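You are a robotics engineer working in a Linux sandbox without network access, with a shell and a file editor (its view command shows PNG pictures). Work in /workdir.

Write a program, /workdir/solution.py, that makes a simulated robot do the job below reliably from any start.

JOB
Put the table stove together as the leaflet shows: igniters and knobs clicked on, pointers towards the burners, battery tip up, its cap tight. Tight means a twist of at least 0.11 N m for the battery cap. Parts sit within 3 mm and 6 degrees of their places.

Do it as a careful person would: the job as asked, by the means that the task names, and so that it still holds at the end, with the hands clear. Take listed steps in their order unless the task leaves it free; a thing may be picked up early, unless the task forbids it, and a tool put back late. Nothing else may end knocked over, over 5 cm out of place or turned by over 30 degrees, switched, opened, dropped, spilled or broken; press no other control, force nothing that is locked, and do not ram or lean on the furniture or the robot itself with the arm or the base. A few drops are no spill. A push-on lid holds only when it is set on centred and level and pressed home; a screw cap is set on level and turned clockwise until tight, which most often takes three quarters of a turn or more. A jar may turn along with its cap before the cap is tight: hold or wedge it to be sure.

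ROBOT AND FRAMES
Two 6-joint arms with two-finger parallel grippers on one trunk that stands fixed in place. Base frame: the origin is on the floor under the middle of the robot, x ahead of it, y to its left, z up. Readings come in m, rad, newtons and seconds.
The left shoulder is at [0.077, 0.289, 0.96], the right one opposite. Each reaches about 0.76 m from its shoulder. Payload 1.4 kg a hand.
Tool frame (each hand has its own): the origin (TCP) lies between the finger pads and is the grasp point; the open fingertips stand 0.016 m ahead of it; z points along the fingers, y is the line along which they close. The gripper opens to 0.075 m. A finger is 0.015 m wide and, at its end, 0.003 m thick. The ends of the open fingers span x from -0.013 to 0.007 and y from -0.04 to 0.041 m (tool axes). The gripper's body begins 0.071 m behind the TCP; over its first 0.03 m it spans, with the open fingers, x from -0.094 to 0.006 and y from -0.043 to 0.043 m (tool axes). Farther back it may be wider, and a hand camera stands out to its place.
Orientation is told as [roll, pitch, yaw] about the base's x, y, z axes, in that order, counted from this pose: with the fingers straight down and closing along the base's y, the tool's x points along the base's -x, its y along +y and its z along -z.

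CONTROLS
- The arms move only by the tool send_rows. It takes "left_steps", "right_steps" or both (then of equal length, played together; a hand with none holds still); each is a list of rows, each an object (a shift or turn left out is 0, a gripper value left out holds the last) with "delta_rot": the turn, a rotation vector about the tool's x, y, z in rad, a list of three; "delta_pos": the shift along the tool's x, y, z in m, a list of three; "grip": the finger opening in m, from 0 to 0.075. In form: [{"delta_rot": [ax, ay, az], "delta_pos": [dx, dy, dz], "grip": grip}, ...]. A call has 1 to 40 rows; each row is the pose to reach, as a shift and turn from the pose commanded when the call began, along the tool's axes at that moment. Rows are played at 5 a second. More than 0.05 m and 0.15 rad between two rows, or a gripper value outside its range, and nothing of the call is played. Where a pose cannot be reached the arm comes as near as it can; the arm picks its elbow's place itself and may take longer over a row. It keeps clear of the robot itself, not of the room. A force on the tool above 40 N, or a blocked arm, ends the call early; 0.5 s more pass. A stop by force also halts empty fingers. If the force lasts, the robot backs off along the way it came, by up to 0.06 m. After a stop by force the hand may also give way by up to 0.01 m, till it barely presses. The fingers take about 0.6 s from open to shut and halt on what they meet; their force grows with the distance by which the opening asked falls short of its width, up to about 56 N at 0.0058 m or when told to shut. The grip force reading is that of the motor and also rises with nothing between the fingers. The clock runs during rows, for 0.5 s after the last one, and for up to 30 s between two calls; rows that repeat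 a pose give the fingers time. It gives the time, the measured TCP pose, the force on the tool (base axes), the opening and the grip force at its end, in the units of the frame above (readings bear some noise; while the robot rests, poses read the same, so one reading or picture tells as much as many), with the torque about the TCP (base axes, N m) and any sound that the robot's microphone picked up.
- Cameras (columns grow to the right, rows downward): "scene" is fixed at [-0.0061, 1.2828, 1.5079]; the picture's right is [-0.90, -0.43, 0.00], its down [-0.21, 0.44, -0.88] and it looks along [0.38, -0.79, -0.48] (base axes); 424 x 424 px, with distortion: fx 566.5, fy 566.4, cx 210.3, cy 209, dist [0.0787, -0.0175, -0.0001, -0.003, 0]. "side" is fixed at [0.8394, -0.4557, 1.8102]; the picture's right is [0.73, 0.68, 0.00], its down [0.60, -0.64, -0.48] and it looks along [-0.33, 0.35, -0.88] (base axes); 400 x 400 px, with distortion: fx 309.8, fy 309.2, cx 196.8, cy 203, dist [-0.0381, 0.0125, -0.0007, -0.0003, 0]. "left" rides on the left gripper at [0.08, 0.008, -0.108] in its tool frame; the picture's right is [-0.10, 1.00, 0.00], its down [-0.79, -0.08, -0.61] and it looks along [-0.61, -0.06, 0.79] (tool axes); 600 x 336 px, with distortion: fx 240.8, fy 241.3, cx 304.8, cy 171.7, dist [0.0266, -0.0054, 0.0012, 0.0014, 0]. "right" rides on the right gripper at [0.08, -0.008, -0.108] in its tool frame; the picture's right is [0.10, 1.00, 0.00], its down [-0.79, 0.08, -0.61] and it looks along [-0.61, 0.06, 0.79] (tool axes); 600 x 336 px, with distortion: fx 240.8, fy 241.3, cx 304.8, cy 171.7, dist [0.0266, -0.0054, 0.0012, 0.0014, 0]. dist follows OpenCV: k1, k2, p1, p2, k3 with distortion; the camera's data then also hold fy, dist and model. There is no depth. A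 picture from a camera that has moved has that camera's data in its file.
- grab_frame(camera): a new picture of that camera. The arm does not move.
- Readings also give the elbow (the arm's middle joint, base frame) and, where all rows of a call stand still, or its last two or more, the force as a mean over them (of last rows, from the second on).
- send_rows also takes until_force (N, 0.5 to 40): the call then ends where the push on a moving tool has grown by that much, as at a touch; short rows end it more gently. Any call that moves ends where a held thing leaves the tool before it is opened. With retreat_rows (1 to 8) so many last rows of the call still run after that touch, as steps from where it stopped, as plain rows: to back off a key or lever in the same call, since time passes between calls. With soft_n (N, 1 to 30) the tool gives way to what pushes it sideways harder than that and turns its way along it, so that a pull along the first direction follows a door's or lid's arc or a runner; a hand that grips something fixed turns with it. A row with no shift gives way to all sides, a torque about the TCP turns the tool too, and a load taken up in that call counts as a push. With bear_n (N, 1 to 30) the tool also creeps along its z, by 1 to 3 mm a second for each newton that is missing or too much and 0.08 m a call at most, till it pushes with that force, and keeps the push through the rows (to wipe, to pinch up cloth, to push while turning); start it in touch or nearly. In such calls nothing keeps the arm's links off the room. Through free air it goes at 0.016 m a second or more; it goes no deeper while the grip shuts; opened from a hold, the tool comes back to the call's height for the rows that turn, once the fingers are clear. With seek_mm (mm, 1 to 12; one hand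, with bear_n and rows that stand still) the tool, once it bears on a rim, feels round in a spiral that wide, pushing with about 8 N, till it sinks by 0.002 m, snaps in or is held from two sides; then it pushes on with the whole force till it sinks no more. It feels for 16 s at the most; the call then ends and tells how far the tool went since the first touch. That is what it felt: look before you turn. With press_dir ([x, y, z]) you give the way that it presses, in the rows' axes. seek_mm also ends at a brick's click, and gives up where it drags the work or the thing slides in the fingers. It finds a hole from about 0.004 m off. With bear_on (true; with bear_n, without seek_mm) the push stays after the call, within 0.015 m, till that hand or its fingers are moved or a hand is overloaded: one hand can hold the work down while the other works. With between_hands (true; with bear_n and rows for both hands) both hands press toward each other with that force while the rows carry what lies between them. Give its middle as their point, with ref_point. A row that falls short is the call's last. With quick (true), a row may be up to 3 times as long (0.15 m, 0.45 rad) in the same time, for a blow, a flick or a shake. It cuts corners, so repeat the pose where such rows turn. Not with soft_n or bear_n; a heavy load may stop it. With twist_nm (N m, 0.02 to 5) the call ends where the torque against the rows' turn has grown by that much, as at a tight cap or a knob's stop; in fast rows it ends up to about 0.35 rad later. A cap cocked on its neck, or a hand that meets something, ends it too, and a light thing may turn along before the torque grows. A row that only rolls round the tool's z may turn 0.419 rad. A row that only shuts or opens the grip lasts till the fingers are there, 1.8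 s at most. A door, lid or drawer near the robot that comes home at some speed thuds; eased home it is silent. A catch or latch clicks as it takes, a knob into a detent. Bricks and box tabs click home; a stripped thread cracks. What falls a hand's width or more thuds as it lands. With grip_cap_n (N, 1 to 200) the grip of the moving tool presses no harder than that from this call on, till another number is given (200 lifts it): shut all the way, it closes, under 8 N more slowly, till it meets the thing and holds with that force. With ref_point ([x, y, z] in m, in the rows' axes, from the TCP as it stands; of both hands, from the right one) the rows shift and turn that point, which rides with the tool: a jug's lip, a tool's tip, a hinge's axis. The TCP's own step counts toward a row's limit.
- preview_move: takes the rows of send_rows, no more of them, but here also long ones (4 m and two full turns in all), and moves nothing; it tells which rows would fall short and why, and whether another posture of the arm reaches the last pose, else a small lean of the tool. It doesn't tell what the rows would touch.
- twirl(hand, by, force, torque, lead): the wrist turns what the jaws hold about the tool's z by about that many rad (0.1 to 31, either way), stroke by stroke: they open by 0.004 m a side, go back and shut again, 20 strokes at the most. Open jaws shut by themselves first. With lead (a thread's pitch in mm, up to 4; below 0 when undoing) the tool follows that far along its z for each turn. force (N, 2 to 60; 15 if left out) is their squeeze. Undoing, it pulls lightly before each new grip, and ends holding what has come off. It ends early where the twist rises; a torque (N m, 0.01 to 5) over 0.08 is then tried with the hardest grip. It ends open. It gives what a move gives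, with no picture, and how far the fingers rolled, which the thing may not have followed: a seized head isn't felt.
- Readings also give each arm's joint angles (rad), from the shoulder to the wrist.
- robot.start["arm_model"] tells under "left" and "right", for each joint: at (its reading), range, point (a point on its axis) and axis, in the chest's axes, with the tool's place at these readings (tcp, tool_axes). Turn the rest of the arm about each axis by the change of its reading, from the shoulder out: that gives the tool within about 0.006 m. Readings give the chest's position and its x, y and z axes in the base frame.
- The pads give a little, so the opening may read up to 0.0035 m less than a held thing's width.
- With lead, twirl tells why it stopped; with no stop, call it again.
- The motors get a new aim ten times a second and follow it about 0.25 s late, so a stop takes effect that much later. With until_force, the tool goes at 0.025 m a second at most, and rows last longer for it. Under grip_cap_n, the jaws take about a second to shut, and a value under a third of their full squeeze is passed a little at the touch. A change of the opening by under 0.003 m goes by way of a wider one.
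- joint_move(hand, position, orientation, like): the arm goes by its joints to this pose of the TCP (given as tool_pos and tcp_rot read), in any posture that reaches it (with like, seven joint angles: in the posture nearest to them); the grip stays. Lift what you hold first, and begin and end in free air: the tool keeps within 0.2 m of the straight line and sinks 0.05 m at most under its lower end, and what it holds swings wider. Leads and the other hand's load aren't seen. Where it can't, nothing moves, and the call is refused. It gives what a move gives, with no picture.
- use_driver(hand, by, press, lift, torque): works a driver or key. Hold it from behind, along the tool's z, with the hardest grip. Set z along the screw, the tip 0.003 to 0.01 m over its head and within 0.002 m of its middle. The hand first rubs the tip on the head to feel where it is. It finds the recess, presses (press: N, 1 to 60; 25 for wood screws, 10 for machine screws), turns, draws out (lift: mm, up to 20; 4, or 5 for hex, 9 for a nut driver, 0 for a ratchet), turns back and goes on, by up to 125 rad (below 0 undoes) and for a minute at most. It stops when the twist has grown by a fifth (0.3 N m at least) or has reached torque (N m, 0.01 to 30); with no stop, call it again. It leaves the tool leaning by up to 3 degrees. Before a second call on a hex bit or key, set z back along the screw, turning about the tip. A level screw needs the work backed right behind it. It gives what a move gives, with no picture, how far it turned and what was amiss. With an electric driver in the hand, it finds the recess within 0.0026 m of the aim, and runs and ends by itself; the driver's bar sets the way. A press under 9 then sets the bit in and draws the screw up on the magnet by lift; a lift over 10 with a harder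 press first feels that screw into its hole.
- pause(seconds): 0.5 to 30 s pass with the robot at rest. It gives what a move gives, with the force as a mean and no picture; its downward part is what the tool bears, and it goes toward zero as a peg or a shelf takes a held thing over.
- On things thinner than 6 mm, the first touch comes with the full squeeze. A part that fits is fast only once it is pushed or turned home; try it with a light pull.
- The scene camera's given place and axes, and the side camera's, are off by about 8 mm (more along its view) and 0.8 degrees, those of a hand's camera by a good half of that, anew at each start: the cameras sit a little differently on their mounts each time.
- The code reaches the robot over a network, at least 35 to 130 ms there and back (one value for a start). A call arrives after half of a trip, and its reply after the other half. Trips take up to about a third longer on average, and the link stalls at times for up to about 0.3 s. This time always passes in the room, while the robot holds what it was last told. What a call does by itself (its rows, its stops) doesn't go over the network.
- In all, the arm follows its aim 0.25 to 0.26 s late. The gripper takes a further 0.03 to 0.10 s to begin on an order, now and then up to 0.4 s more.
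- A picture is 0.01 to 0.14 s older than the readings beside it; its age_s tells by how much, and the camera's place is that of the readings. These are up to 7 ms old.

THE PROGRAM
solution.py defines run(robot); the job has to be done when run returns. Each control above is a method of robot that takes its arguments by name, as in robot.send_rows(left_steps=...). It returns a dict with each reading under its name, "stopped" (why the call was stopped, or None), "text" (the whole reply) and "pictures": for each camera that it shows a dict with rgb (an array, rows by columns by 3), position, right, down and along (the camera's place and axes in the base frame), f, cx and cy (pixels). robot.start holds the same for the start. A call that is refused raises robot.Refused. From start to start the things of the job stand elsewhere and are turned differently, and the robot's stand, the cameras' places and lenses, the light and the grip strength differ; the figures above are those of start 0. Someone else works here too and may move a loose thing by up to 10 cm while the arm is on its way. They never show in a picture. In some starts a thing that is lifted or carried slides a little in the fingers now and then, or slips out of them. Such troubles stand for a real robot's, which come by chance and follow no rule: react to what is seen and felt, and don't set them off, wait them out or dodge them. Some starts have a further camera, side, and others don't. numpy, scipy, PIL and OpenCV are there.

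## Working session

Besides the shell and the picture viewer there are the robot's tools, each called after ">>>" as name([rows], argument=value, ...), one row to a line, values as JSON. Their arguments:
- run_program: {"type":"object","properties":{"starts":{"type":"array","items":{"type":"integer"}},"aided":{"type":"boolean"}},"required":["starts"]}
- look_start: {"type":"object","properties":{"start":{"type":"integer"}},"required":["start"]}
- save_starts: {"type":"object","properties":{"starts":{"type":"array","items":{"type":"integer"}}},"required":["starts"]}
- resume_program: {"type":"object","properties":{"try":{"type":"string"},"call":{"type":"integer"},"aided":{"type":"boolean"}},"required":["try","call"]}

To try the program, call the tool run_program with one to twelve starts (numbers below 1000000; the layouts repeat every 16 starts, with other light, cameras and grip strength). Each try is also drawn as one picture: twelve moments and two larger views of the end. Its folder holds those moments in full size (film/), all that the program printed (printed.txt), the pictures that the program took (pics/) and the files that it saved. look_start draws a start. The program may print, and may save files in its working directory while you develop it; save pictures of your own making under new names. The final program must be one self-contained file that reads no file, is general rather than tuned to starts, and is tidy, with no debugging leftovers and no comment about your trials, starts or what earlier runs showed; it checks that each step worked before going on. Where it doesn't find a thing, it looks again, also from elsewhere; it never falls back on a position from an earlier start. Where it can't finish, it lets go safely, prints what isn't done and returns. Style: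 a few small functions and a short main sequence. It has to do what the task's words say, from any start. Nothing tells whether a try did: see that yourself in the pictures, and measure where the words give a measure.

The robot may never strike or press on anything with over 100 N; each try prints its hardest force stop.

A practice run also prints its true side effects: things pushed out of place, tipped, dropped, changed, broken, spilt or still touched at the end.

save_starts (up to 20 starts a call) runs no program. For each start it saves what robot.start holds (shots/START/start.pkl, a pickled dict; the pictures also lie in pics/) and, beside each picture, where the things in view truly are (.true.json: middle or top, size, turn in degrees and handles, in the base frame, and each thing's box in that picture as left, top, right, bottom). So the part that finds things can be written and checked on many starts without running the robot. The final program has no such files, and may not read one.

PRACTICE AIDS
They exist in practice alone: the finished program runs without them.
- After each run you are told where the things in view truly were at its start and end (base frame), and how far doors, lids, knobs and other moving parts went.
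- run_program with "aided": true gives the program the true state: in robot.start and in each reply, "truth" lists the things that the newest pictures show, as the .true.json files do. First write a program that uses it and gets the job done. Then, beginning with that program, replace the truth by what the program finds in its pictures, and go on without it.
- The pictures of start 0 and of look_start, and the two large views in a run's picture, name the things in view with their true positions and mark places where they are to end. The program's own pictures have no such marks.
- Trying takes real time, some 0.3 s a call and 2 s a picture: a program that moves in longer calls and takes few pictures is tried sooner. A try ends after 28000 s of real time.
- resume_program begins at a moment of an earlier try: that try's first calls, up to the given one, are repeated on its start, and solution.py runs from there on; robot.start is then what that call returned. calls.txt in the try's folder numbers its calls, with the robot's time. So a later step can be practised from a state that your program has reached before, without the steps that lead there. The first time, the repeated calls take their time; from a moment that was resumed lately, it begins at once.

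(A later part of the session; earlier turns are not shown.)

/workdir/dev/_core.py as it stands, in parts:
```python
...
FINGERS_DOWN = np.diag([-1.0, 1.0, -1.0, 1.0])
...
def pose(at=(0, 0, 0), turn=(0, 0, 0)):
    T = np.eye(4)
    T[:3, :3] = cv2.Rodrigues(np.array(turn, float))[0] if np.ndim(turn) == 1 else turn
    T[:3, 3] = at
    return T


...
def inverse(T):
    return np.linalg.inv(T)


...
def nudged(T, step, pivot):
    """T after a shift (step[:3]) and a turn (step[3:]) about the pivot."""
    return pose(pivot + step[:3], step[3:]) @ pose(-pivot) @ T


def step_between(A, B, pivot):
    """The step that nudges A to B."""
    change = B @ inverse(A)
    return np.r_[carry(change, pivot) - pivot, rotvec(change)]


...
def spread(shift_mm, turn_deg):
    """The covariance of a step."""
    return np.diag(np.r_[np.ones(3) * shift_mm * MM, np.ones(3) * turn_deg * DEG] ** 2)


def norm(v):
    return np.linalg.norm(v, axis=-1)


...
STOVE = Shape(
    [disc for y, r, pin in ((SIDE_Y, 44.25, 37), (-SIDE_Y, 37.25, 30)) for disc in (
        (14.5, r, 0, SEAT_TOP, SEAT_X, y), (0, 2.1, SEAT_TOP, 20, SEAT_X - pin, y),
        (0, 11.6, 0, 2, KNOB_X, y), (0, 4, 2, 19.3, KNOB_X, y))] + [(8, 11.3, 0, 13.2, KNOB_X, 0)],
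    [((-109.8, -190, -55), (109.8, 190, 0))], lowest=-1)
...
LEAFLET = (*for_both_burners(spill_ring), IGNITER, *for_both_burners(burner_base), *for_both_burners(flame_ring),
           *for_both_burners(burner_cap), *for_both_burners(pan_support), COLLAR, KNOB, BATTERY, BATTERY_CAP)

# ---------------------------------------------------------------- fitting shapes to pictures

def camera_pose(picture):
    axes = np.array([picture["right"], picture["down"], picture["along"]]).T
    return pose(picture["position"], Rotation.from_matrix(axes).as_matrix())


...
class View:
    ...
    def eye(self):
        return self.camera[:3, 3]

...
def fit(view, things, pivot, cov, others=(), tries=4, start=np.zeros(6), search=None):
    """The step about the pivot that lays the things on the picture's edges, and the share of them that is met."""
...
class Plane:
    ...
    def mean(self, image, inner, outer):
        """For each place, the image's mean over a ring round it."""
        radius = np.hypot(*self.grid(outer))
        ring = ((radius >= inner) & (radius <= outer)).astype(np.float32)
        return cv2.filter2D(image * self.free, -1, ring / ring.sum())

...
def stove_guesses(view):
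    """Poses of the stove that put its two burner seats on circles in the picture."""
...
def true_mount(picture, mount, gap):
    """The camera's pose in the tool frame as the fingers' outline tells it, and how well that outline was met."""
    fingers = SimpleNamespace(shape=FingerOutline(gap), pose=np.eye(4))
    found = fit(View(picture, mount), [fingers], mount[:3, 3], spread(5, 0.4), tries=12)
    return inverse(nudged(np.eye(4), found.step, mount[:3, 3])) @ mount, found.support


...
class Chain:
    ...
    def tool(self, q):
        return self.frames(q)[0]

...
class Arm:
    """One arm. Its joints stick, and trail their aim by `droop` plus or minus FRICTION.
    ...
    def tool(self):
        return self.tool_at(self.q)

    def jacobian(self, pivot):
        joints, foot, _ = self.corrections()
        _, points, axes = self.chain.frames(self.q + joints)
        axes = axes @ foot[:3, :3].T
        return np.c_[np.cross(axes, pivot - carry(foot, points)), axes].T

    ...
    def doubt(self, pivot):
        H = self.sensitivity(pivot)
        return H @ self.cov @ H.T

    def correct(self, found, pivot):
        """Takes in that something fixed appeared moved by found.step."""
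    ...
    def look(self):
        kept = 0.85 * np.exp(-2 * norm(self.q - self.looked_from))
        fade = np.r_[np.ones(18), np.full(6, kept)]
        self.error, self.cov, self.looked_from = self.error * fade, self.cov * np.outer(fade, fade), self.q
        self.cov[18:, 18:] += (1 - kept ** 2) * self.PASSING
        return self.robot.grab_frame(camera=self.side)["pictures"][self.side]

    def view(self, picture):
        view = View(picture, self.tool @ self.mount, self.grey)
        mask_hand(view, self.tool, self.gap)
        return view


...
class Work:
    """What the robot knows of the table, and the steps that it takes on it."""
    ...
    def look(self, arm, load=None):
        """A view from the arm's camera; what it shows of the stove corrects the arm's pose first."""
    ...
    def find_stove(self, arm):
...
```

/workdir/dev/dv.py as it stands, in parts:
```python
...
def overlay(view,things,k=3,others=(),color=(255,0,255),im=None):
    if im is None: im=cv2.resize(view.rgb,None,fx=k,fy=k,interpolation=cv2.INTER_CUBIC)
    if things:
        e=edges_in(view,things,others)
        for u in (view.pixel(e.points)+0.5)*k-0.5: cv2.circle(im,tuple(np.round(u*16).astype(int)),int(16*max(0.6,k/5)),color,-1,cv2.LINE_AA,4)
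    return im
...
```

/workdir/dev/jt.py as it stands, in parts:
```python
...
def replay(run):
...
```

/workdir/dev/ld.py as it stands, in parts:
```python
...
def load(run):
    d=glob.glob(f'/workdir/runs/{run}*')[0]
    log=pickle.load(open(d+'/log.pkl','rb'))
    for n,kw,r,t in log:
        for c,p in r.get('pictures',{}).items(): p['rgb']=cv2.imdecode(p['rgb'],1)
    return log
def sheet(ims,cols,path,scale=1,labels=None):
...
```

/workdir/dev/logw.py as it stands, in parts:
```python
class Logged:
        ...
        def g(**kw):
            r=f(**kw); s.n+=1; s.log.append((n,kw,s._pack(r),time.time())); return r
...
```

View /workdir/v/a.png

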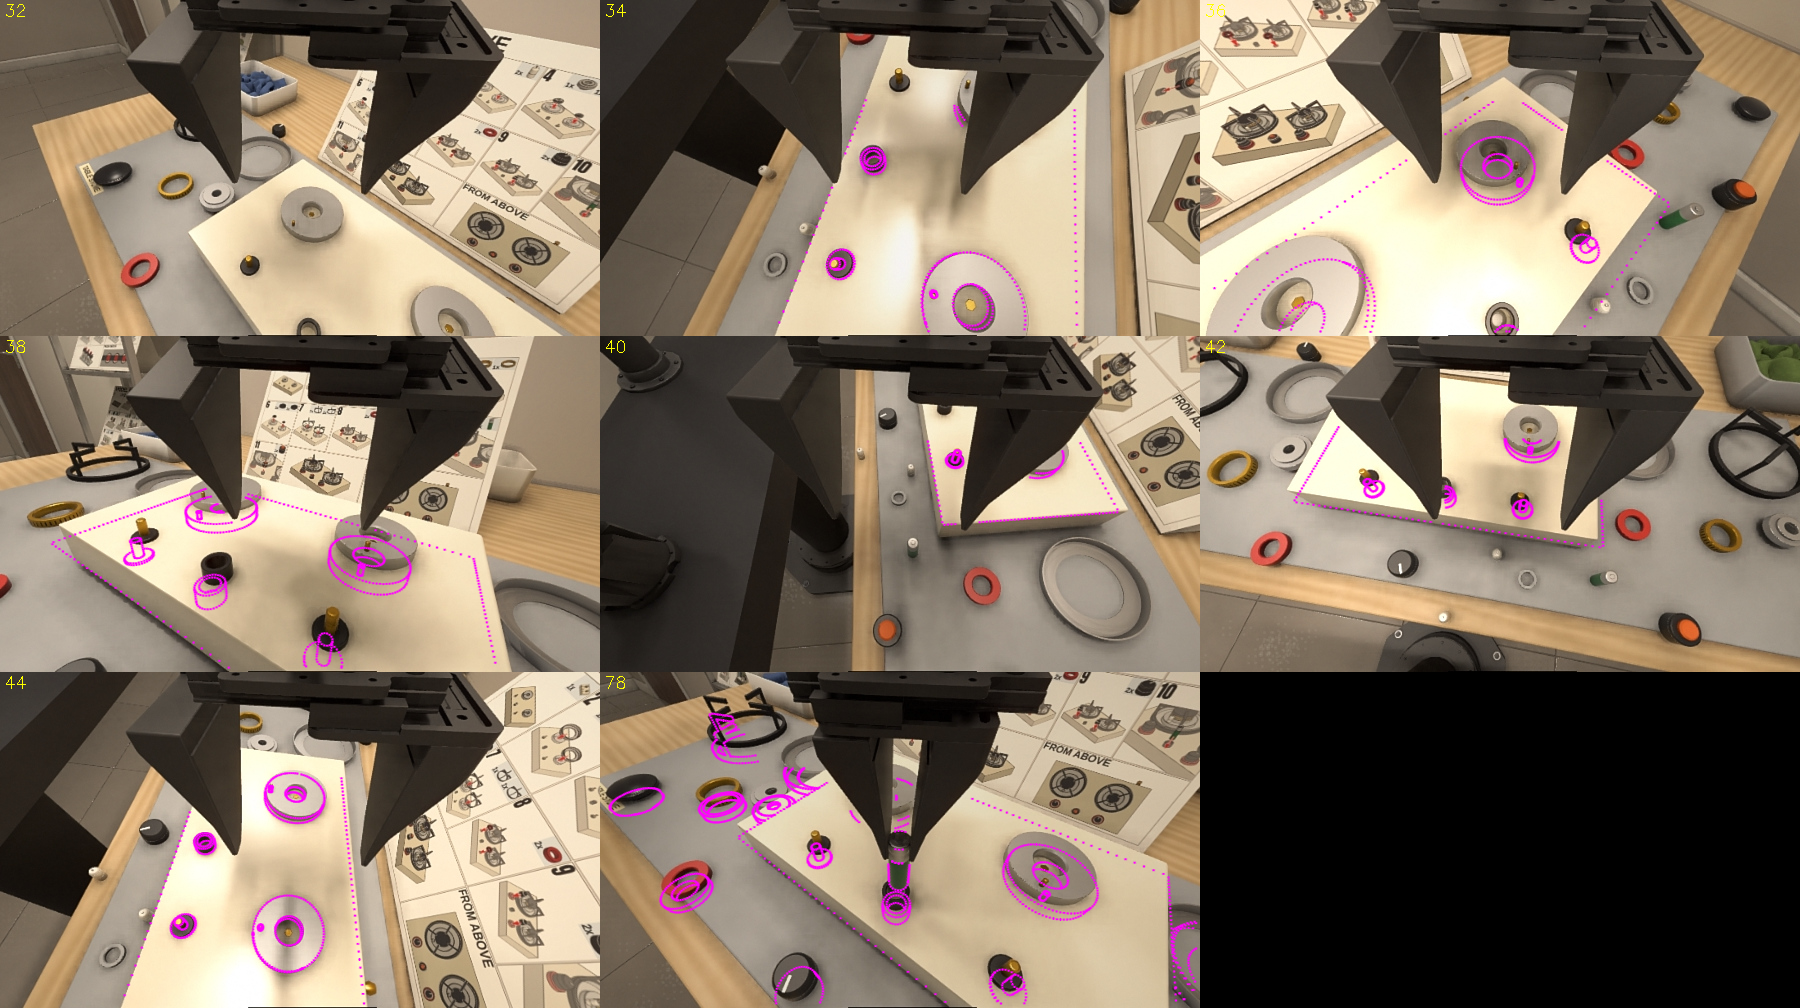

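```bash
cd /workdir && cat dev/jt.py | cut -c1-260; cat src/10_geometry.py src/20_shapes.py; ls runs | tr '\n' ' '
```

```text
from dv import *
def replay(run):
    log=load(run); st=log[0][2]; arms={s:Arm(SimpleNamespace(start=st),s) for s in('left','right')}; k=0
    for n,kw,r,t in log[1:]:
        if n=='base': k=kw
        if n in('note','base'): continue
        k+=1
        for s,a in arms.items():
            if n=='send_rows' and s+'_steps' in kw or kw.get('hand')==s or kw.get('camera')==s:
                q0,a0=a.q,a.aim; rows=[]
                if n=='send_rows': rows=[a.aim@pose(x.get('delta_pos',(0,0,0)),x.get('delta_rot',(0,0,0))) for x in kw[s+'_steps']]; a.aim=None if r['stopped'] or 'bear_n' in kw else rows[-1]
                if n=='joint_move': a.aim=pose(kw['position'],Rotation.from_euler('xyz',kw['orientation']).as_matrix())@FINGERS_DOWN
                if n=='grab_frame': pass
                else: a.take_in(r)
                a.trail=a.chain.joints(a.aim[None])[0]-a.q+a.chain.sag(a.q)
                yield SimpleNamespace(k=k,n=n,side=s,arm=a,q0=q0,a0=a0,rows=rows,kw=kw,r=r)
if __name__=='__main__':
    lo,hi=int(sys.argv[2]),int(sys.argv[3]); f=lambda v:' '.join('%4.0f'%x for x in v*1e3)
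    for e in replay(sys.argv[1]):
        a=e.arm
        if lo<=e.k<=hi and (e.n!='grab_frame' or abs(a.q-e.q0).max()>0.0015): print(e.k,e.n[0],'%2d'%len(e.rows),'dq',f((a.q-e.q0).clip(-.999,.999)),'| trail',f(a.trail),'|',f(a.reading[:3,3]),'bear' if 'bear_n' in e.kw else '')
import contextlib
import functools
import itertools
from types import SimpleNamespace

import cv2
import numpy as np
from scipy.linalg import block_diag
from scipy.spatial.transform import Rotation

MM = 0.001
DEG = np.pi / 180
AHEAD, LEFT, UP = np.eye(3)
FINGERS_DOWN = np.diag([-1.0, 1.0, -1.0, 1.0])


# ---------------------------------------------------------------- poses (4 x 4 matrices)

def pose(at=(0, 0, 0), turn=(0, 0, 0)):
    T = np.eye(4)
    T[:3, :3] = cv2.Rodrigues(np.array(turn, float))[0] if np.ndim(turn) == 1 else turn
    T[:3, 3] = at
    return T


def turns(axis, angles):
    """One pose for each angle about the axis."""
    T = np.tile(np.eye(4), (len(angles), 1, 1))
    T[:, :3, :3] = Rotation.from_rotvec(np.outer(angles, axis)).as_matrix()
    return T


def rotvec(T):
    return Rotation.from_matrix(T[..., :3, :3]).as_rotvec()


def inverse(T):
    return np.linalg.inv(T)


def carry(T, points):
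    return np.asarray(points, float) @ np.swapaxes(T[..., :3, :3], -1, -2) + (
        T[:3, 3] if T.ndim == 2 else T[..., None, :3, 3])


def nudged(T, step, pivot):
    """T after a shift (step[:3]) and a turn (step[3:]) about the pivot."""
    return pose(pivot + step[:3], step[3:]) @ pose(-pivot) @ T


def step_between(A, B, pivot):
    """The step that nudges A to B."""
    change = B @ inverse(A)
    return np.r_[carry(change, pivot) - pivot, rotvec(change)]


def lever(arm):
    """Turns a step about some point into the same step about that point plus arm."""
    M = np.eye(6)
    M[:3, 3:] = np.cross(np.eye(3), arm).T
    return M


def both_axes(T):
    return np.kron(np.eye(2), T[:3, :3])


def spread(shift_mm, turn_deg):
    """The covariance of a step."""
    return np.diag(np.r_[np.ones(3) * shift_mm * MM, np.ones(3) * turn_deg * DEG] ** 2)


def norm(v):
    return np.linalg.norm(v, axis=-1)


def unit(v):
    return v / np.maximum(norm(v), 1e-12)[..., None]


def wrapped(angle, period=2 * np.pi):
    return (angle + period / 2) % period - period / 2


def tilt_of(T):
    return np.arccos(np.clip(T[2, 2], -1, 1))


def yaw_of(T):
    return np.arctan2(T[1, 0] - T[0, 1], T[0, 0] + T[1, 1])


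def upright(T):
    return pose(T[:3, 3], UP * yaw_of(T))


# ---------------------------------------------------------------- shapes

class Shape:
    """A rigid thing made of discs (inner and outer radius, bottom, top[, x, y]) and bars (two corners), in mm.

    Of a dark thing only the outline shows. Edges below `lowest` are not looked for.
    """

    def __init__(self, discs=(), bars=(), dark=False, lowest=-1000):
        self.discs = np.array([(*disc, 0, 0)[:6] for disc in discs], float).reshape(-1, 6) * MM
        self.bars = np.sort(np.array(bars, float).reshape(-1, 2, 3), axis=1) * MM
        self.dark = dark
        edges = np.concatenate([*self.rims(), *self.bar_edges()])
        self.radius, (self.bottom, self.top) = norm(edges[:, 0, :2]).max(), np.percentile(edges[:, 0, 2], (0, 100))
        edges = edges[(edges[:, 0, 2] >= lowest * MM) & (self.distance(edges[:, 0]) > -0.2 * MM)]
        self.points, self.steps, self.faces = edges[:, 0], edges[:, 1], edges[:, 2:]
        self.walls = np.array([(x, y, r, z0 + (z1 - z0) * (k + 0.5) / n, (z1 - z0) / n, side)
                               for _, r, z0, z1, x, y in self.discs for n in [int((z1 - z0) / (2 * MM))]
                               for k in range(n) for side in (-1, 1)]).reshape(-1, 6)

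    def rims(self):
        """Points on the discs' edges, each with its step along the edge and the normals of its two faces."""
        for inner, outer, bottom, top, x, y in self.discs:
            for (r, out), (z, up) in itertools.product(((outer, 1), (inner, -1)), ((bottom, -1), (top, 1))):
                if r > 0:
                    n = int(np.clip(r / MM * 3, 16, 84))
                    radial = turns(UP, (np.arange(n) + 0.5) * 2 * np.pi / n)[:, :3, 0]
                    yield np.stack([[x, y, z] + r * radial, np.cross(UP, radial) * 2 * np.pi * r / n,
                                    out * radial, up * UP + 0 * radial], 1)

    def bar_edges(self):
        for corners, i, a, b in itertools.product(self.bars, range(3), (0, 1), (0, 1)):
            j, k = (i + 1) % 3, (i + 2) % 3
            n = int(np.clip((corners[1, i] - corners[0, i]) / (4 * MM), 1, 50))
            edge = np.zeros((n, 4, 3))
            edge[:, 1, i] = (corners[1, i] - corners[0, i]) / n
            edge[:, 0, i] = corners[0, i] + (np.arange(n) + 0.5) * edge[:, 1, i]
            edge[:, 0, j], edge[:, 0, k] = corners[a, j], corners[b, k]
            edge[:, 2, j], edge[:, 3, k] = 2 * a - 1, 2 * b - 1
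            yield edge

    def edges(self, eye):
        """The edge points that face the eye, with their steps along the edge and their outward directions."""
        facing = np.einsum("nfi,ni->nf", self.faces, eye - self.points) > 0
        shown = facing.sum(1) == 1 if self.dark else facing.any(1)
        x, y, r, z, height, side = self.walls.T
        angle = np.arctan2(eye[1] - y, eye[0] - x)
        angle += side * np.arccos(np.minimum(r / (np.hypot(eye[0] - x, eye[1] - y) + 1e-9), 1))
        radial = np.c_[np.cos(angle), np.sin(angle), 0 * angle]
        edges = np.stack([np.vstack([self.points[shown], np.c_[x, y, z] + r[:, None] * radial]),
                          np.vstack([self.steps[shown], np.outer(height, UP)]),
                          np.vstack([self.faces[shown].sum(1), radial])])
        return edges[:, ~self.hides(2 * edges[0] - eye, eye)] if self.dark else edges

    def hides(self, points, eye, skin=0.3 * MM):
        """Whether the shape stands between each point and the eye."""
        ray = (eye - points + 1e-9)[:, None]
        inner, outer, bottom, top = self.discs.T[:4]
        a, b = ((z - points[:, 2:]) / ray[..., 2] for z in (bottom + skin, top - skin))
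        enter, leave = np.maximum(np.minimum(a, b), 0), np.minimum(np.maximum(a, b), 1)
        offset, flat = points[:, None, :2] - self.discs[:, 4:], ray[..., :2]
        nearest = np.clip(-(offset * flat).sum(-1) / (flat ** 2).sum(-1), enter, leave)
        near, first, last = (norm(offset + t[..., None] * flat) for t in (nearest, enter, leave))
        hidden = ((enter < leave) & (near < outer - skin) & (np.maximum(first, last) > inner + skin)).any(1)
        a, b = (self.bars[:, 0] + skin - points[:, None]) / ray, (self.bars[:, 1] - skin - points[:, None]) / ray
        enter, leave = np.minimum(a, b).max(-1), np.maximum(a, b).min(-1)
        return hidden | (np.maximum(enter, 0) < np.minimum(leave, 1)).any(1)

    def distance(self, points):
        """From each point to the shape; below zero inside it."""
        def outside(gaps):
            return norm(np.maximum(gaps, 0)) + np.minimum(gaps.max(-1), 0)

        inner, outer, bottom, top = self.discs.T[:4]
        r, z = norm(points[:, None, :2] - self.discs[:, 4:]), points[:, 2:]
        gaps = np.stack([np.maximum(r - outer, np.where(inner > 0, inner - r, -1)), np.maximum(bottom - z, z - top)], -1)
        bar_gaps = np.maximum(self.bars[:, 0] - points[:, None], points[:, None] - self.bars[:, 1])
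        return np.hstack([outside(gaps), outside(bar_gaps)]).min(1)


002_start10 003_start0 003_start15 003_start2 004_start15 004_start31 004_start47 005_start15 005_start2 005_start5 005_start8 006_start16 006_start17 006_start18 006_start19 006_start20 006_start21 006_start22 006_start23 006_start24 006_start25 006_start26 006_start27 007_start35 007_start54 007_start71 008_start15 009_start31 009_start47 009_start63 009_start79 009_start95 010_start100 010_start47 011_start111 011_start31 011_start47 011_start63 011_start79 011_start95 
```

```bash
cd /workdir
cat > dev/rc.py <<'E'
"""replay of the calibration"""
from jt import *
K={k.name:k for k in LEAFLET}
def events(run):
    log=load(run); notes={}; k=0
    for n,kw,r,t in log[1:]:
        if n=='base': k=kw
        elif n!='note': k+=1
        elif kw[0]=='look' and k not in notes: notes[k]=kw
    out=[]
    for e in replay(run):
        if e.n=='grab_frame' and e.side in e.r['pictures']: out.append(SimpleNamespace(k=e.k,side=e.side,q=e.arm.q.copy(),gap=e.arm.gap,pic=e.r['pictures'][e.side],note=notes.get(e.k)))
    return log[0][2],out
def setup(st):
    w=Work.__new__(Work); w.stove,w.loose,w.fitted=None,[],[]; w.arms=[Arm(SimpleNamespace(start=st),s) for s in('left','right')]
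    for a in w.arms: a.mount,_=true_mount(st['pictures'][a.side],a.mount,a.gap)
    return w
def feed(w,e):
    a=w.arms[e.side=='right']; a.q,a.gap=e.q,e.gap; a.robot=SimpleNamespace(grab_frame=lambda camera:{'pictures':{camera:e.pic}}); return a
E
cat > dev/t1.py <<'E'
from rc import *
st,E=events(sys.argv[1]); w=setup(st); w.go=lambda *a,**k:0
for e in E:
    if e.k>int(sys.argv[2]): break
    a=feed(w,e)
    if a.grey is None: w.find_stove(a); print(e.k,'found',a.error*1e3); continue
    pic=a.look(); p=a.tool[:3,3]; v=a.view(pic); D=a.doubt(p)
    f=fit(v,[w.stove],p,D); g=fit(v,[w.stove],p,D+spread(8,2),tries=20); h=fit(v,[w.stove],p,D,tries=20)
    print(e.k,'sd',np.sqrt(np.diag(D))*1e3,'| %.2f %d %.1f'%(f.support,f.length,f.surprise),'| %.2f %.1f'%(h.support,h.surprise),'| wide %.2f %.1f'%(g.support,np.sqrt(g.step@np.linalg.solve(D+g.cov,g.step))),g.step*1e3)
    if g.support>0.6 and g.length>250:
        h=fit(v,[w.stove],p,D,tries=0,start=g.step); a.correct(h,p)
E
python dev/t1.py 011_start95 90
```

```text
Traceback (most recent call last):
  File "/workdir/dev/t1.py", line 6, in <module>
    if a.grey is None: w.find_stove(a); print(e.k,'found',a.error*1e3); continue
                       ~~~~~~~~~~~~^^^
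  File "/workdir/dev/_core.py", line 1196, in find_stove
    self.go(arm, vantage(arm, np.array([x, y, PLATE_Z + 0.011]), 0.3, self.things(), 0, -15), OPEN)
                                                                      ~~~~~~~~~~~^^
  File "/workdir/dev/_core.py", line 1155, in things
    return [*self.hiding(but), self.mat, STAND]
                               ^^^^^^^^
AttributeError: 'Work' object has no attribute 'mat'
```

```bash
cd /workdir && sed -i "s/w.stove,w.loose,w.fitted=None,\[\],\[\];/w.stove,w.loose,w.fitted=None,[],[]; w.mat=STAND;/" dev/rc.py && python dev/t1.py 011_start95 90
```

```text
5 found [ -0.39 -10.08   0.42  15.21  -6.73   0.28   5.05  -1.33   0.16  -1.04  -0.42   1.18  -0.06   0.01  -0.13   0.39   1.05  -0.02  -0.    -0.02   0.     0.07  -0.03   0.  ]
7 sd [1.9  1.56 1.32 6.88 8.66 3.73] | 0.75 2265 1.3 | 0.75 1.3 | wide 0.75 1.5 [ 0.86  1.1  -0.91 -5.77  3.84 -1.99]
9 sd [1.92 2.17 0.86 8.48 7.03 3.17] | 0.73 1557 1.6 | 0.73 1.6 | wide 0.73 1.6 [-0.66 -1.08  1.15 -4.38 -5.78 -0.64]
11 sd [1.98 1.97 1.58 4.26 4.5  3.68] | 0.74 1882 1.3 | 0.74 1.3 | wide 0.75 1.7 [ 0.62 -0.15  1.51  1.94  3.71  2.25]
13 sd [2.43 1.3  1.47 4.95 5.78 3.26] | 0.00 0 0.0 | 0.00 0.0 | wide 0.00 0.0 [0. 0. 0. 0. 0. 0.]
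15 sd [1.65 1.04 0.91 4.67 3.82 3.62] | 0.77 1065 1.8 | 0.77 1.8 | wide 0.81 2.5 [-1.77  0.33  2.11  1.9  -0.24 -5.83]
17 sd [0.91 0.92 0.83 3.83 4.41 2.75] | 0.74 798 0.5 | 0.74 0.5 | wide 0.77 1.4 [ -0.79   2.26  -0.15 -10.98  -5.54   0.81]
19 sd [1.2  1.26 1.22 5.45 5.08 2.77] | 0.98 198 0.3 | 0.98 0.3 | wide 0.98 0.3 [-0.2   0.02 -0.08  0.6   0.74 -1.55]
21 sd [1.44 1.05 1.84 5.98 5.49 2.76] | 0.00 0 0.0 | 0.00 0.0 | wide 0.00 0.0 [0. 0. 0. 0. 0. 0.]
23 sd [1.86 1.46 2.18 7.98 5.34 2.72] | 0.00 0 0.0 | 0.00 0.0 | wide 0.00 0.0 [0. 0. 0. 0. 0. 0.]
25 sd [2.18 1.63 2.57 9.92 5.65 2.79] | 0.00 0 0.0 | 0.00 0.0 | wide 0.00 0.0 [0. 0. 0. 0. 0. 0.]
27 sd [1.64 1.23 1.59 7.52 5.09 2.99] | 0.76 758 1.5 | 0.76 1.5 | wide 0.79 1.6 [ 2.31  2.78 -1.6  -8.65  7.39 -8.79]Traceback (most recent call last):
  File "/workdir/dev/t1.py", line 6, in <module>
    if a.grey is None: w.find_stove(a); print(e.k,'found',a.error*1e3); continue
                       ~~~~~~~~~~~~^^^
  File "/workdir/dev/_core.py", line 1206, in find_stove
    raise Trouble("the stove was not found")
_core.Trouble: the stove was not found
```

```bash
cd /workdir && python - <<'E'
import re
s=open('dev/t1.py').read()
s=s.replace("    if a.grey is None: w.find_stove(a); print(e.k,'found',a.error*1e3); continue","    if a.grey is None:\n        try: w.find_stove(a); print(e.k,'found',a.error*1e3)\n        except Trouble: print(e.k,'not found')\n        continue")
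open('dev/t1.py','w').write(s)
E
python dev/t1.py 011_start95 90 | tail -n +13 | cut -c1-200; H=0 python dev/lk.py 011_start95:30,32
```

```text
30 not found
32 found [ -0.95 -30.85  -5.33  38.2    8.68 -12.58  14.95  -2.51   0.46   1.52  -2.43  -2.89  -0.12  -0.06  -0.38   0.26   2.36  -0.62  -0.    -0.05  -0.01   0.17   0.04  -0.06]
34 sd [ 2.5   2.13  1.58  8.91 12.75  5.14] | 0.48 1402 5.5 | 0.49 5.5 | wide 0.74 11.7 [  5.61   4.33  11.33  30.12 -48.13  -2.25]
36 sd [ 2.93  2.11  1.59 10.17  9.53  3.47] | 0.39 1942 6.0 | 0.39 6.0 | wide 0.73 9.8 [  6.24  -9.25   8.92  30.86 -67.73   0.91]
38 sd [2.02 1.13 1.61 5.51 5.03 4.01] | 0.43 2014 6.8 | 0.43 6.9 | wide 0.83 11.5 [ -4.99   3.45   4.08   1.46 -38.   -29.63]
40 sd [1.3  1.01 1.32 6.02 5.87 2.92] | 0.66 529 3.8 | 0.66 3.8 | wide 0.86 5.0 [-7.26 -1.11 -1.9  19.84  2.8   5.05]
42 sd [0.83 0.82 0.71 3.55 3.79 3.  ] | 0.82 863 2.2 | 0.82 2.2 | wide 0.90 3.2 [ -1.     0.01  -1.78   4.35 -22.74   6.61]
44 sd [0.81 1.07 0.75 3.97 4.21 2.77] | 0.63 1536 4.9 | 0.63 4.9 | wide 0.75 6.9 [ -1.81   0.5    2.91  16.72 -36.04  -8.81]
46 sd [0.96 0.97 0.9  4.08 4.67 2.68] | 0.72 1087 3.5 | 0.72 3.5 | wide 0.78 4.3 [ -2.47  -1.74   0.59 -10.16 -27.57   3.61]
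48 sd [1.   1.07 1.12 4.96 4.45 2.64] | 0.79 224 1.2 | 0.79 1.2 | wide 0.89 1.7 [-1.57 -3.08 -3.12 12.41 -2.6   1.81]
50 sd [1.21 0.98 1.32 5.36 4.22 2.66] | 0.00 0 0.0 | 0.00 0.0 | wide 0.00 0.0 [0. 0. 0. 0. 0. 0.]
52 sd [1.38 1.14 1.53 6.81 4.35 2.66] | 0.00 0 0.0 | 0.00 0.0 | wide 0.00 0.0 [0. 0. 0. 0. 0. 0.]
54 sd [1.12 1.09 1.05 5.76 4.02 2.73] | 0.15 954 0.7 | 0.14 1.1 | wide 0.81 7.8 [ -7.85   4.86  -3.61 -18.8    8.42   2.15]
56 sd [1.23 0.81 0.63 3.95 4.33 2.68] | 0.68 406 3.4 | 0.68 3.4 | wide 0.99 4.1 [-2.68  1.91 -2.9  -2.71 -3.4  -1.99]
58 sd [1.   0.67 0.57 2.67 3.52 2.65] | 0.31 150 1.1 | 0.31 1.1 | wide 0.87 7.1 [-2.93  6.47  0.48  3.12 -2.82 -3.18]
60 sd [0.81 0.67 0.72 3.36 3.84 2.62] | 0.84 1100 1.7 | 0.84 1.7 | wide 0.86 2.2 [-1.34  1.35 -1.96 -7.07 -2.54 -1.28]
62 sd [0.72 0.61 0.61 2.72 3.37 2.67] | 0.77 1293 1.8 | 0.77 1.8 | wide 0.81 3.3 [ -2.31   2.31   0.31  -5.74 -12.32  -1.17]
64 sd [0.79 0.62 0.69 2.92 3.55 2.55] | 0.72 411 1.2 | 0.72 1.2 | wide 0.88 2.9 [-1.54 -0.4   2.06  8.11 -7.33 -4.98]
66 sd [0.94 0.65 0.56 3.61 3.72 2.61] | 0.82 381 1.3 | 0.82 1.3 | wide 0.99 2.0 [-1.03  0.98 -1.11 -1.9  -5.08 -3.42]
68 sd [0.93 0.64 0.54 2.73 3.5  2.59] | 0.56 126 0.8 | 0.56 0.8 | wide 0.95 5.2 [-2.53  3.95  1.21  5.69 -0.88 -2.87]
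70 sd [0.87 0.58 0.56 2.53 3.3  2.58] | 0.64 836 2.8 | 0.64 2.8 | wide 0.82 5.4 [ -2.47   3.7    0.74  -2.75 -16.76  -6.53]
72 sd [0.75 0.52 0.48 2.03 2.94 2.24] | 0.66 583 1.6 | 0.66 1.6 | wide 0.79 3.4 [ -4.31  -0.42   2.24  -6.08 -12.74 -11.06]
74 sd [0.66 0.48 0.44 1.79 2.78 2.07] | 0.66 587 1.0 | 0.66 1.0 | wide 0.80 3.1 [ -4.17  -0.61   2.21  -7.39 -10.89 -11.81]
78 sd [0.71 0.68 0.59 2.82 3.1  2.54] | 0.76 1920 5.4 | 0.76 5.4 | wide 0.81 6.0 [  1.26   0.96   2.39   7.58 -20.71  -0.69]
80 sd [0.5  0.47 0.44 2.03 2.39 1.97] | 0.74 1946 2.5 | 0.74 2.5 | wide 0.79 3.6 [  0.5   -0.11   0.11   8.12 -10.99  -1.51]
82 sd [0.43 0.41 0.39 1.77 2.12 1.76] | 0.71 1869 2.6 | 0.71 2.6 | wide 0.74 3.8 [  0.25   0.31   0.59   3.25 -10.47  -3.81]
84 sd [0.39 0.37 0.36 1.67 1.99 1.64] | 0.71 1925 1.1 | 0.71 1.1 | wide 0.74 2.4 [-0.13 -0.21 -0.31  5.68 -9.83 -0.44]
88 sd [0.41 0.4  0.37 1.71 2.01 1.69] | 0.72 1967 2.1 | 0.72 2.1 | wide 0.77 3.5 [-0.64  0.35  0.38  5.19 -9.67  0.55]
90 sd [0.39 0.37 0.35 1.61 1.9  1.62] | 0.70 1985 3.8 | 0.70 3.8 | wide 0.77 5.2 [-0.28 -1.28  1.    3.74 -9.32 -0.42]
```

```bash
cd /workdir && cat > dev/t2.py <<'E'
from rc import *
log=load(sys.argv[1]); k=0; last={}
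for n,kw,r,t in log[1:]:
    if n=='note': continue
    k+=1
    if n=='grab_frame':
        s=kw['camera']; R=last[s]; T=pose(R[s+'_tool_pos'],Rotation.from_euler('xyz',R[s+'_tcp_rot']).as_matrix())@FINGERS_DOWN
        C=camera_pose(r['pictures'][s]); M=inverse(T)@C; last.setdefault(s+'M',M); d=step_between(last[s+'M'],M,np.zeros(3))
        if k<int(sys.argv[2]): print(k,s,d*1e3,r['pictures'][s].get('age_s'),len(lk),R['stopped'])
    else:
        lk=kw.get('left_steps') or kw.get('right_steps') or []
        for s in('left','right'):
            if s+'_tool_pos' in r: last[s]=r
E
python dev/t2.py 011_start95 46
```

```text
5 left [ 0.  0. -0. -0.  0. -0.] 0.032 6 None
7 left [-1.61 -0.61 -0.46  1.31 -3.22 -1.24] 0.048 10 None
9 left [ 0.26 -1.65  0.33  0.33 -1.9   1.28] 0.023 15 None
11 left [-0.73 -0.16 -0.05 -0.28 -3.47 -4.04] 0.04 10 None
13 left [ 0.78 -1.09  0.67  0.76 -1.34 -0.34] 0.037 13 None
15 left [-1.01  0.08  0.42 -0.14  0.21 -4.93] 0.03 12 None
17 left [ 0.22 -1.3   0.54  0.81 -0.52  1.6 ] 0.053 13 None
19 left [-2.26 -0.77  0.16  0.27  0.3  -4.04] 0.028 23 None
21 left [ 0.76 -0.95  0.72  0.72 -1.03  1.23] 0.036 22 None
23 left [-2.96 -0.77  0.53 -2.   -1.19 -3.7 ] 0.039 22 None
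25 left [-2.11 -1.1   0.14  1.3  -0.17  1.77] 0.049 4 None
27 left [-1.28  0.77  0.92  0.12 -0.33 -0.36] 0.055 12 None
30 right [ 0.  0.  0. -0. -0.  0.] 0.042 18 None
32 right [ 0.23 -0.42  0.07  1.05 -0.27  1.06] 0.032 3 None
34 right [ 0.97  0.67 -0.2   1.25 -0.9   0.34] 0.032 17 None
36 right [-1.    0.43 -0.4   2.73  0.    4.01] 0.026 22 None
38 right [-1.09 -0.22 -0.26  1.65 -3.06 -1.23] 0.026 13 None
40 right [ 0.66  0.44 -0.16  0.41 -1.36 -1.29] 0.044 14 None
42 right [-0.06 -0.26 -0.32  1.   -0.83  3.16] 0.033 12 None
44 right [ 1.07  0.09 -0.6   0.94 -0.53 -1.29] 0.033 13 None
```

```bash
cd /workdir && cat > dev/t3.py <<'E'
from rc import *
st,E=events(sys.argv[1]); w=setup(st); w.go=lambda *a,**k:0; ims=[]
for a in w.arms: print(true_mount(st['pictures'][a.side],Arm(SimpleNamespace(start=st),a.side).mount,a.gap)[1],step_between(Arm(SimpleNamespace(start=st),a.side).mount,a.mount,a.mount[:3,3])*1e3)
for e in E:
    if e.k>32: break
    a=feed(w,e)
    if a.grey is None:
        v=a.view(e.pic); print(e.k,[ (g[:3,3]*1e3).round() for g in stove_guesses(v)])
        for guess in stove_guesses(v):
            f=fit(v,[Th(STOVE,guess)],guess[:3,3],spread([5, 5, 8], [2.5, 2.5, 1.5]),(),10); g=fit(v,[Th(STOVE,guess)],guess[:3,3],spread([8, 8, 12], [4, 4, 2]),(),30); print('  %.2f'%f.support,f.step*1e3,'%.2f'%g.support,g.step*1e3,np.sqrt(np.diag(g.cov))*1e3)
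        try: w.find_stove(a); print(e.k,'found',a.error*1e3)
        except Trouble: print(e.k,'not found')
        if e.k>=30: ims.append(overlay(a.view(e.pic),[w.stove],1.5)[::-1,::-1])
    else: w.look(a)
sheet(ims,2,'v/a.png')
E
python dev/t3.py 011_start95
```

```text
0.7994393044496086 [-6.13 -3.3   0.69  8.19  2.41 -4.29]
0.8907791260260108 [ 2.7   3.2  -0.44 -1.7   3.16 -0.36]
5 [array([459., -69., 805.]), array([593.,  26., 805.]), array([521., -60., 805.])]
  0.76 [ 5.62 -5.3  -5.14  2.97 -9.52 11.94] 0.76 [ 5.63 -5.32 -5.17  2.91 -9.66 11.97] [0.21 0.28 0.45 2.93 4.7  1.88]
  0.30 [ 3.35 -1.72 -2.48 23.   -9.34 13.22] 0.30 [  3.79  -1.78  -2.6   23.29 -17.02  14.79] [0.78 0.45 1.09 9.11 7.75 3.93]
  0.27 [ -3.58  -3.16  14.31  69.73 -19.82  13.1 ] 0.28 [ -3.65  -3.04  14.65  71.2  -21.05  14.23] [0.62 0.42 0.79 4.27 7.77 3.59]
5 found [ -0.39 -10.08   0.42  15.21  -6.73   0.28   5.05  -1.33   0.16  -1.04  -0.42   1.18  -0.06   0.01  -0.13   0.39   1.05  -0.02  -0.    -0.02   0.     0.07  -0.03   0.  ]
30 [array([481., 143., 805.]), array([586.,  94., 805.]), array([597., -34., 805.])]
  0.25 [-2.57 -4.3   4.67  7.63 -6.31  9.8 ] 0.27 [  2.51  -3.09   5.19  17.56 -16.44 -38.48] [0.53 0.82 1.01 7.16 6.73 4.33]
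  0.16 [ -8.13   0.91   5.91  12.82 -51.96 -16.57] 0.18 [ -4.76   6.15  15.    83.88   6.75 -50.96] [0.98 0.97 1.29 9.47 5.41 4.99]
  0.19 [ 0.95 -8.55  4.25  5.55 -3.42 -4.83] 0.19 [ -1.78  -8.17   5.5    2.57 -56.93 -49.96] [0.64 0.38 0.74 6.51 6.36 4.26]
30 not found
32 [array([441., -63., 805.]), array([453., 123., 805.]), array([556., -43., 805.])]
  0.86 [ 12.1    1.59 -16.49   9.91   3.44   4.93] 0.86 [ 12.24   1.65 -16.72  10.7    3.04   5.49] [0.38 0.25 0.62 4.24 6.01 2.91]
  0.29 [ 5.37  6.12 -6.06 18.9  32.13 22.13] 0.29 [ 4.87  5.64 -7.   -1.14 57.13 20.17] [ 0.85  0.9   1.3  10.37  6.9   6.76]
  0.28 [ -4.75  11.09  13.68  49.76  33.79 -25.91] 0.29 [ -6.73   8.76  15.64  42.07  39.73 -41.65] [0.73 0.42 0.9  5.24 5.73 3.69]
32 found [ -0.95 -30.85  -5.33  38.2    8.68 -12.58  14.95  -2.51   0.46   1.52  -2.43  -2.89  -0.12  -0.06  -0.38   0.26   2.36  -0.62  -0.    -0.05  -0.01   0.17   0.04  -0.06]
```

View /workdir/v/a.png

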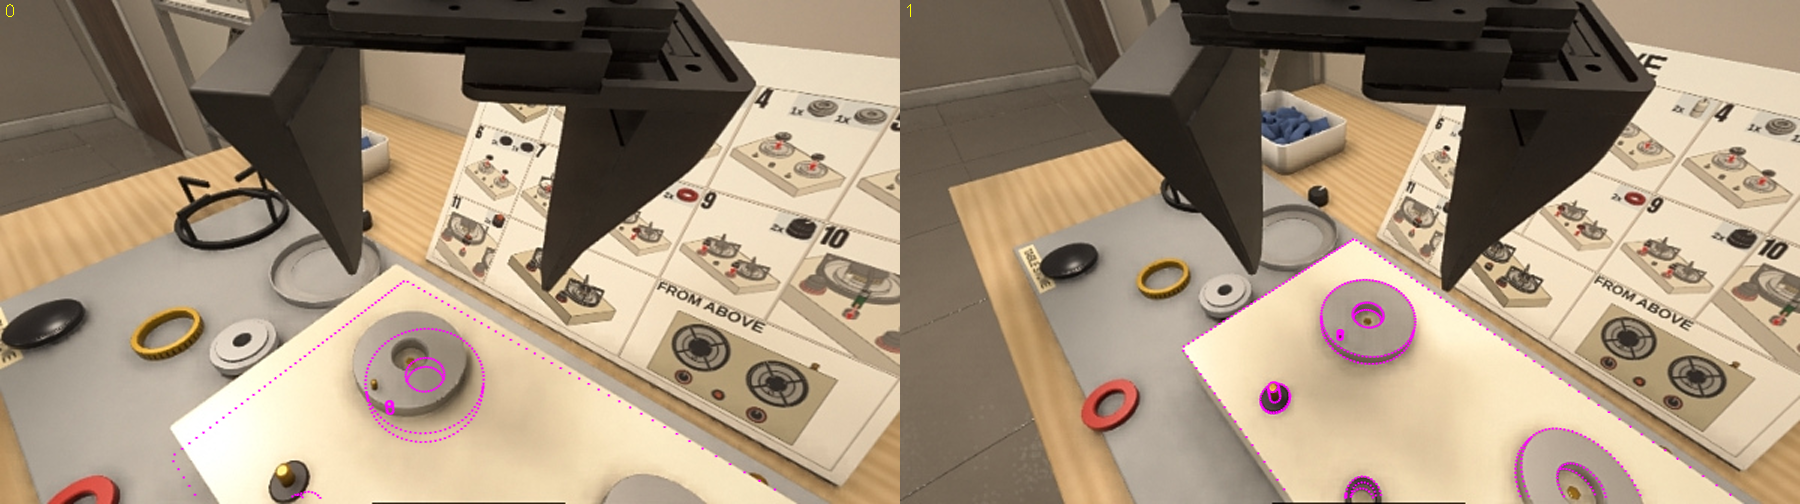

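```bash
cd /workdir && cat > dev/t4.py <<'E'
from rc import *
from scipy.optimize import least_squares
def collect(run,kmax=999):
    st,E=events(run); w=setup(st); w.go=lambda *a,**k:0; out=[]
    for e in E:
        if e.k>kmax: break
        a=feed(w,e)
        if a.grey is None:
            try: w.find_stove(a)
            except Trouble: continue
        pic=a.look(); p=a.tool[:3,3]; v=a.view(pic); D=a.doubt(p)
        g=fit(v,[w.stove],p,D+spread(8,2),tries=12)
        if g.support>0.62 and g.length>500:
            g=fit(v,[w.stove],p,spread(30,10),tries=0,start=g.step)
            out.append((e.k,e.side,e.q,inverse(nudged(np.eye(4),g.step,p))@a.tool,g.cov,g.support))
            a.cov=a.cov+0.02*Arm(SimpleNamespace(start=st),a.side).cov; h=fit(v,[w.stove],p,a.doubt(p),tries=0,start=g.step); a.correct(h,p)
    return st,out
if __name__=='__main__':
  for run in sys.argv[2:]:
    f='/tmp/col_%s.pkl'%run
    if not os.path.exists(f): pickle.dump(collect(run,int(sys.argv[1])),open(f,'wb'))
    st,out=pickle.load(open(f,'rb'))
    for side in('left','right'):
        a=Arm(SimpleNamespace(start=st),side); O=[o for o in out if o[1]==side]; sd=np.sqrt(np.diag(a.cov))[:18]
        def res(x,show=False):
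            a.error=np.r_[x,np.zeros(6)]; R=[]
            for k,_,q,T,C,s in O:
                a.q=q; p=T[:3,3]; d=step_between(a.tool,T,p); J=a.jacobian(p); L=np.linalg.cholesky(C+J@a.PASSING@J.T); R.append(np.linalg.solve(L,d))
                if show: print('  ',k,d*1e3,'%.1f'%norm(R[-1]))
            return np.r_[np.ravel(R),x/sd/WID]
        WID=float(os.environ.get('W',1)); r=least_squares(res,np.zeros(18),x_scale=sd,loss='soft_l1',f_scale=3)
        print(run,side,len(O),'rms %.2f'%np.sqrt(np.mean(r.fun[:-18]**2)),'prior %.1f'%norm(r.fun[-18:]*WID),(r.x*1e3).round().astype(int))
        if os.environ.get('V') and side=='right': res(r.x,True)
E
V=1 W=3 python dev/t4.py 130 011_start95
```

```text
011_start95 left 7 rms 0.58 prior 3.2 [  2 -29  11  23 -10  12  12   0  -3  10  -1  -6   1   0  -1   2  -4  -1]
011_start95 right 35 rms 1.79 prior 3.3 [ -2 -10  12  60   5 -18  14   0  -3   7 -10  -5   0   0   0   2   6  -1]
   32 [  6.39   3.27  12.92  32.67 -38.03  -2.42] 22.0
   34 [ 1.82 -0.01 -0.67  1.73  9.36 -0.24] 2.9
   36 [ 0.67  0.46 -0.04 -3.06  2.17 -4.2 ] 2.2
   38 [ 0.11 -0.55 -1.12  0.15 -6.22  4.58] 3.6
   40 [ -1.47   4.14  -2.12  -8.75 -11.74  -1.43] 2.6
   42 [ 0.34  0.85  0.97  2.76  0.32 -2.43] 2.0
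   44 [ 2.83 -1.24  0.22  1.63 14.43  6.27] 3.3
   46 [ 3.52 -0.44 -1.17 -2.98 17.79 -7.18] 2.6
   54 [ -0.12   0.19  -0.55   0.03 -10.62   0.69] 2.4
   60 [ 0.36  0.03 -0.22 -1.12 -7.1  -1.05] 1.6
   62 [ 0.44 -0.68 -1.18  5.2  -4.35  1.87] 1.9
   70 [ 0.57 -1.44 -1.39  3.46 -0.36  2.63] 2.9
   72 [ 3.13  2.57 -3.16  4.12 -3.82  6.75] 2.5
   74 [ 3.4   2.6  -3.28  4.61 -5.33  7.53] 2.5
   78 [ 0.18 -0.19 -0.06  0.32  1.99 -3.26] 1.4
   80 [-0.48  0.13  0.55 -3.21  2.6  -1.26] 1.9
   82 [-0.69 -0.31  0.03 -0.36  3.72  1.88] 1.5
   84 [-0.58  0.17  0.57 -3.28  4.59 -0.32] 1.8
   88 [ 0.16 -0.35  0.03 -2.7   3.83 -1.34] 1.3
   90 [ 0.07  1.   -0.85 -1.79  3.74 -1.08] 2.6
   92 [-0.37  0.04  0.56 -3.2   4.11 -1.11] 1.8
   94 [-0.24 -0.04  0.69 -3.48  6.96 -0.66] 2.1
   98 [ 0.12 -0.07  0.21 -2.35  5.54 -3.23] 1.8
   100 [-0.64  1.83 -0.46 -0.89  3.35  2.95] 3.5
   102 [-0.61 -0.01  0.26 -3.48  3.68 -0.61] 1.7
   104 [-0.55  0.16  0.54 -3.85  5.94 -1.39] 2.2
   108 [-0.24 -0.04  0.18 -2.7   3.77 -1.69] 1.3
   111 [ 0.86 -1.42 -1.05  4.97 -0.31  4.53] 2.6
   113 [ 0.12 -1.5  -0.55  4.39  3.23  3.18] 2.4
   115 [ 2.27  1.86 -1.51  2.53  7.88  6.56] 2.2
   117 [ 3.12  2.23 -3.25  5.59 -3.92  7.86] 2.4
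   122 [-0.29 -0.4   0.06 -7.64  1.04 -0.29] 1.5
   126 [ 1.16 -0.56 -1.68  4.27 -1.96  3.54] 2.2
   128 [-0.08 -2.23 -0.43  2.16  1.18  2.42] 2.8
   130 [ 3.6   2.89 -3.29  5.72 -5.22  7.98] 2.5
```

```bash
cd /workdir && cat > dev/t5.py <<'E'
from rc import *
st,E=events('011_start95'); w=setup(st); print(w.arms[1].chain.limits.T)
log=[x for x in load('011_start95')[1:] if x[0]!='note']
for e in E:
    if 30<=e.k<=46: print(e.k,e.q,np.array(log[e.k-2][2]['right_joint angles']),log[e.k-2][2]['right_ft_force'],log[e.k-2][2]['right_moment'])
E
python dev/t5.py; for r in 011_start31 011_start47 011_start63 011_start79 011_start111; do python dev/t4.py 70 $r; done
```

```text
[[-2.58 -1.54  0.44 -1.54  0.03 -2.06]
 [ 3.02  2.06  3.05  1.54  3.11  2.06]]
30 [0.6  0.88 0.56 1.4  1.57 0.04] [0.6  0.87 0.   0.56 1.4  1.56 0.04] [-9.6, -6.7, -5.3] [0.14, -0.22, -0.06]
32 [0.7  0.67 0.89 1.4  1.58 0.01] [0.69 0.65 0.   0.89 1.39 1.58 0.01] [6.2, 4.6, 4.2] [-0.02, 0.12, -0.06]
34 [ 0.7   0.83  1.09  1.36  1.79 -1.02] [ 0.69  0.81  0.    1.09  1.37  1.79 -1.02] [-6.5, -4.8, -1.2] [0.01, 0.06, -0.05]
36 [0.33 0.78 1.11 1.31 1.5  1.21] [0.33 0.76 0.   1.11 1.31 1.5  1.21] [6.5, 3.1, 0.5] [-0.07, 0.05, 0.1]
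38 [0.47 0.18 2.04 0.42 1.57 0.06] [0.47 0.16 0.   2.05 0.41 1.57 0.06] [5.9, 1.5, -0.1] [0.03, 0.13, -0.05]
40 [ 0.27  0.    1.95  1.26  1.72 -1.11] [ 0.27 -0.01  0.    1.95  1.26  1.72 -1.11] [0.5, 0.7, -0.1] [0.07, -0.05, -0.06]
42 [0.45 0.45 1.46 1.41 1.5  0.39] [0.45 0.44 0.   1.46 1.42 1.5  0.4 ] [-6.8, -4.4, -2.0] [-0.02, -0.12, 0.11]
44 [ 0.5   0.75  0.91  1.37  1.7  -0.99] [ 0.5   0.73  0.    0.91  1.38  1.7  -0.99] [-8.9, -5.9, -3.9] [0.06, 0.0, -0.04]
46 [0.1  0.71 0.95 1.4  1.41 1.35] [0.1  0.7  0.   0.95 1.4  1.4  1.35] [11.1, 1.4, 2.7] [-0.09, -0.07, 0.02]
011_start31 left 7 rms 0.89 prior 2.2 [  1 -20   8  21  -9   4   7  -2  -1   5   1  -4   1   0   0  -5 -10   0]
011_start31 right 8 rms 0.77 prior 2.8 [ -3 -13  12  58   3 -20  11  -1  -1   3  -4  -8   1  -1   0   4  -7   0]
011_start47 left 13 rms 0.83 prior 1.8 [  0 -18   3  21 -10   3   8  -3  -1   7   0  -1   1   0  -1  -2  -1   0]
011_start47 right 9 rms 0.82 prior 3.1 [ -1 -16  12  59   2 -26  16  -3  -1   1  -3  -4   1  -1  -1   3  -9  -1]
011_start63 left 7 rms 0.87 prior 2.2 [  1 -19   6  22  -8   9   9  -3  -1   4  -1  -3   2   0   0  -2  -5  -1]
011_start63 right 12 rms 0.84 prior 2.9 [ -1 -18  13  57   2 -29  16  -3  -1   0  -2  -2   1  -1   0  -6  -3  -1]
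011_start79 left 10 rms 1.16 prior 2.7 [ -1 -22   8  22  -8  -1   4  -6  -1   8  -1   3   0   1  -1   1 -12  -1]
011_start79 right 9 rms 1.57 prior 2.8 [ -1 -20  25  50   6 -25  15  -3   0   6  -3  -2   0  -1   0   2  -9  -1]
011_start111 left 7 rms 0.69 prior 2.0 [  0 -25  11  19  -9   4   7  -4  -1   8   0   1   1   0   0   0  -6  -1]
011_start111 right 11 rms 2.97 prior 2.5 [ -1 -19  21  48   2 -26  15  -2   1   3  -1  -4   0   0   0   2  -5  -1]
```

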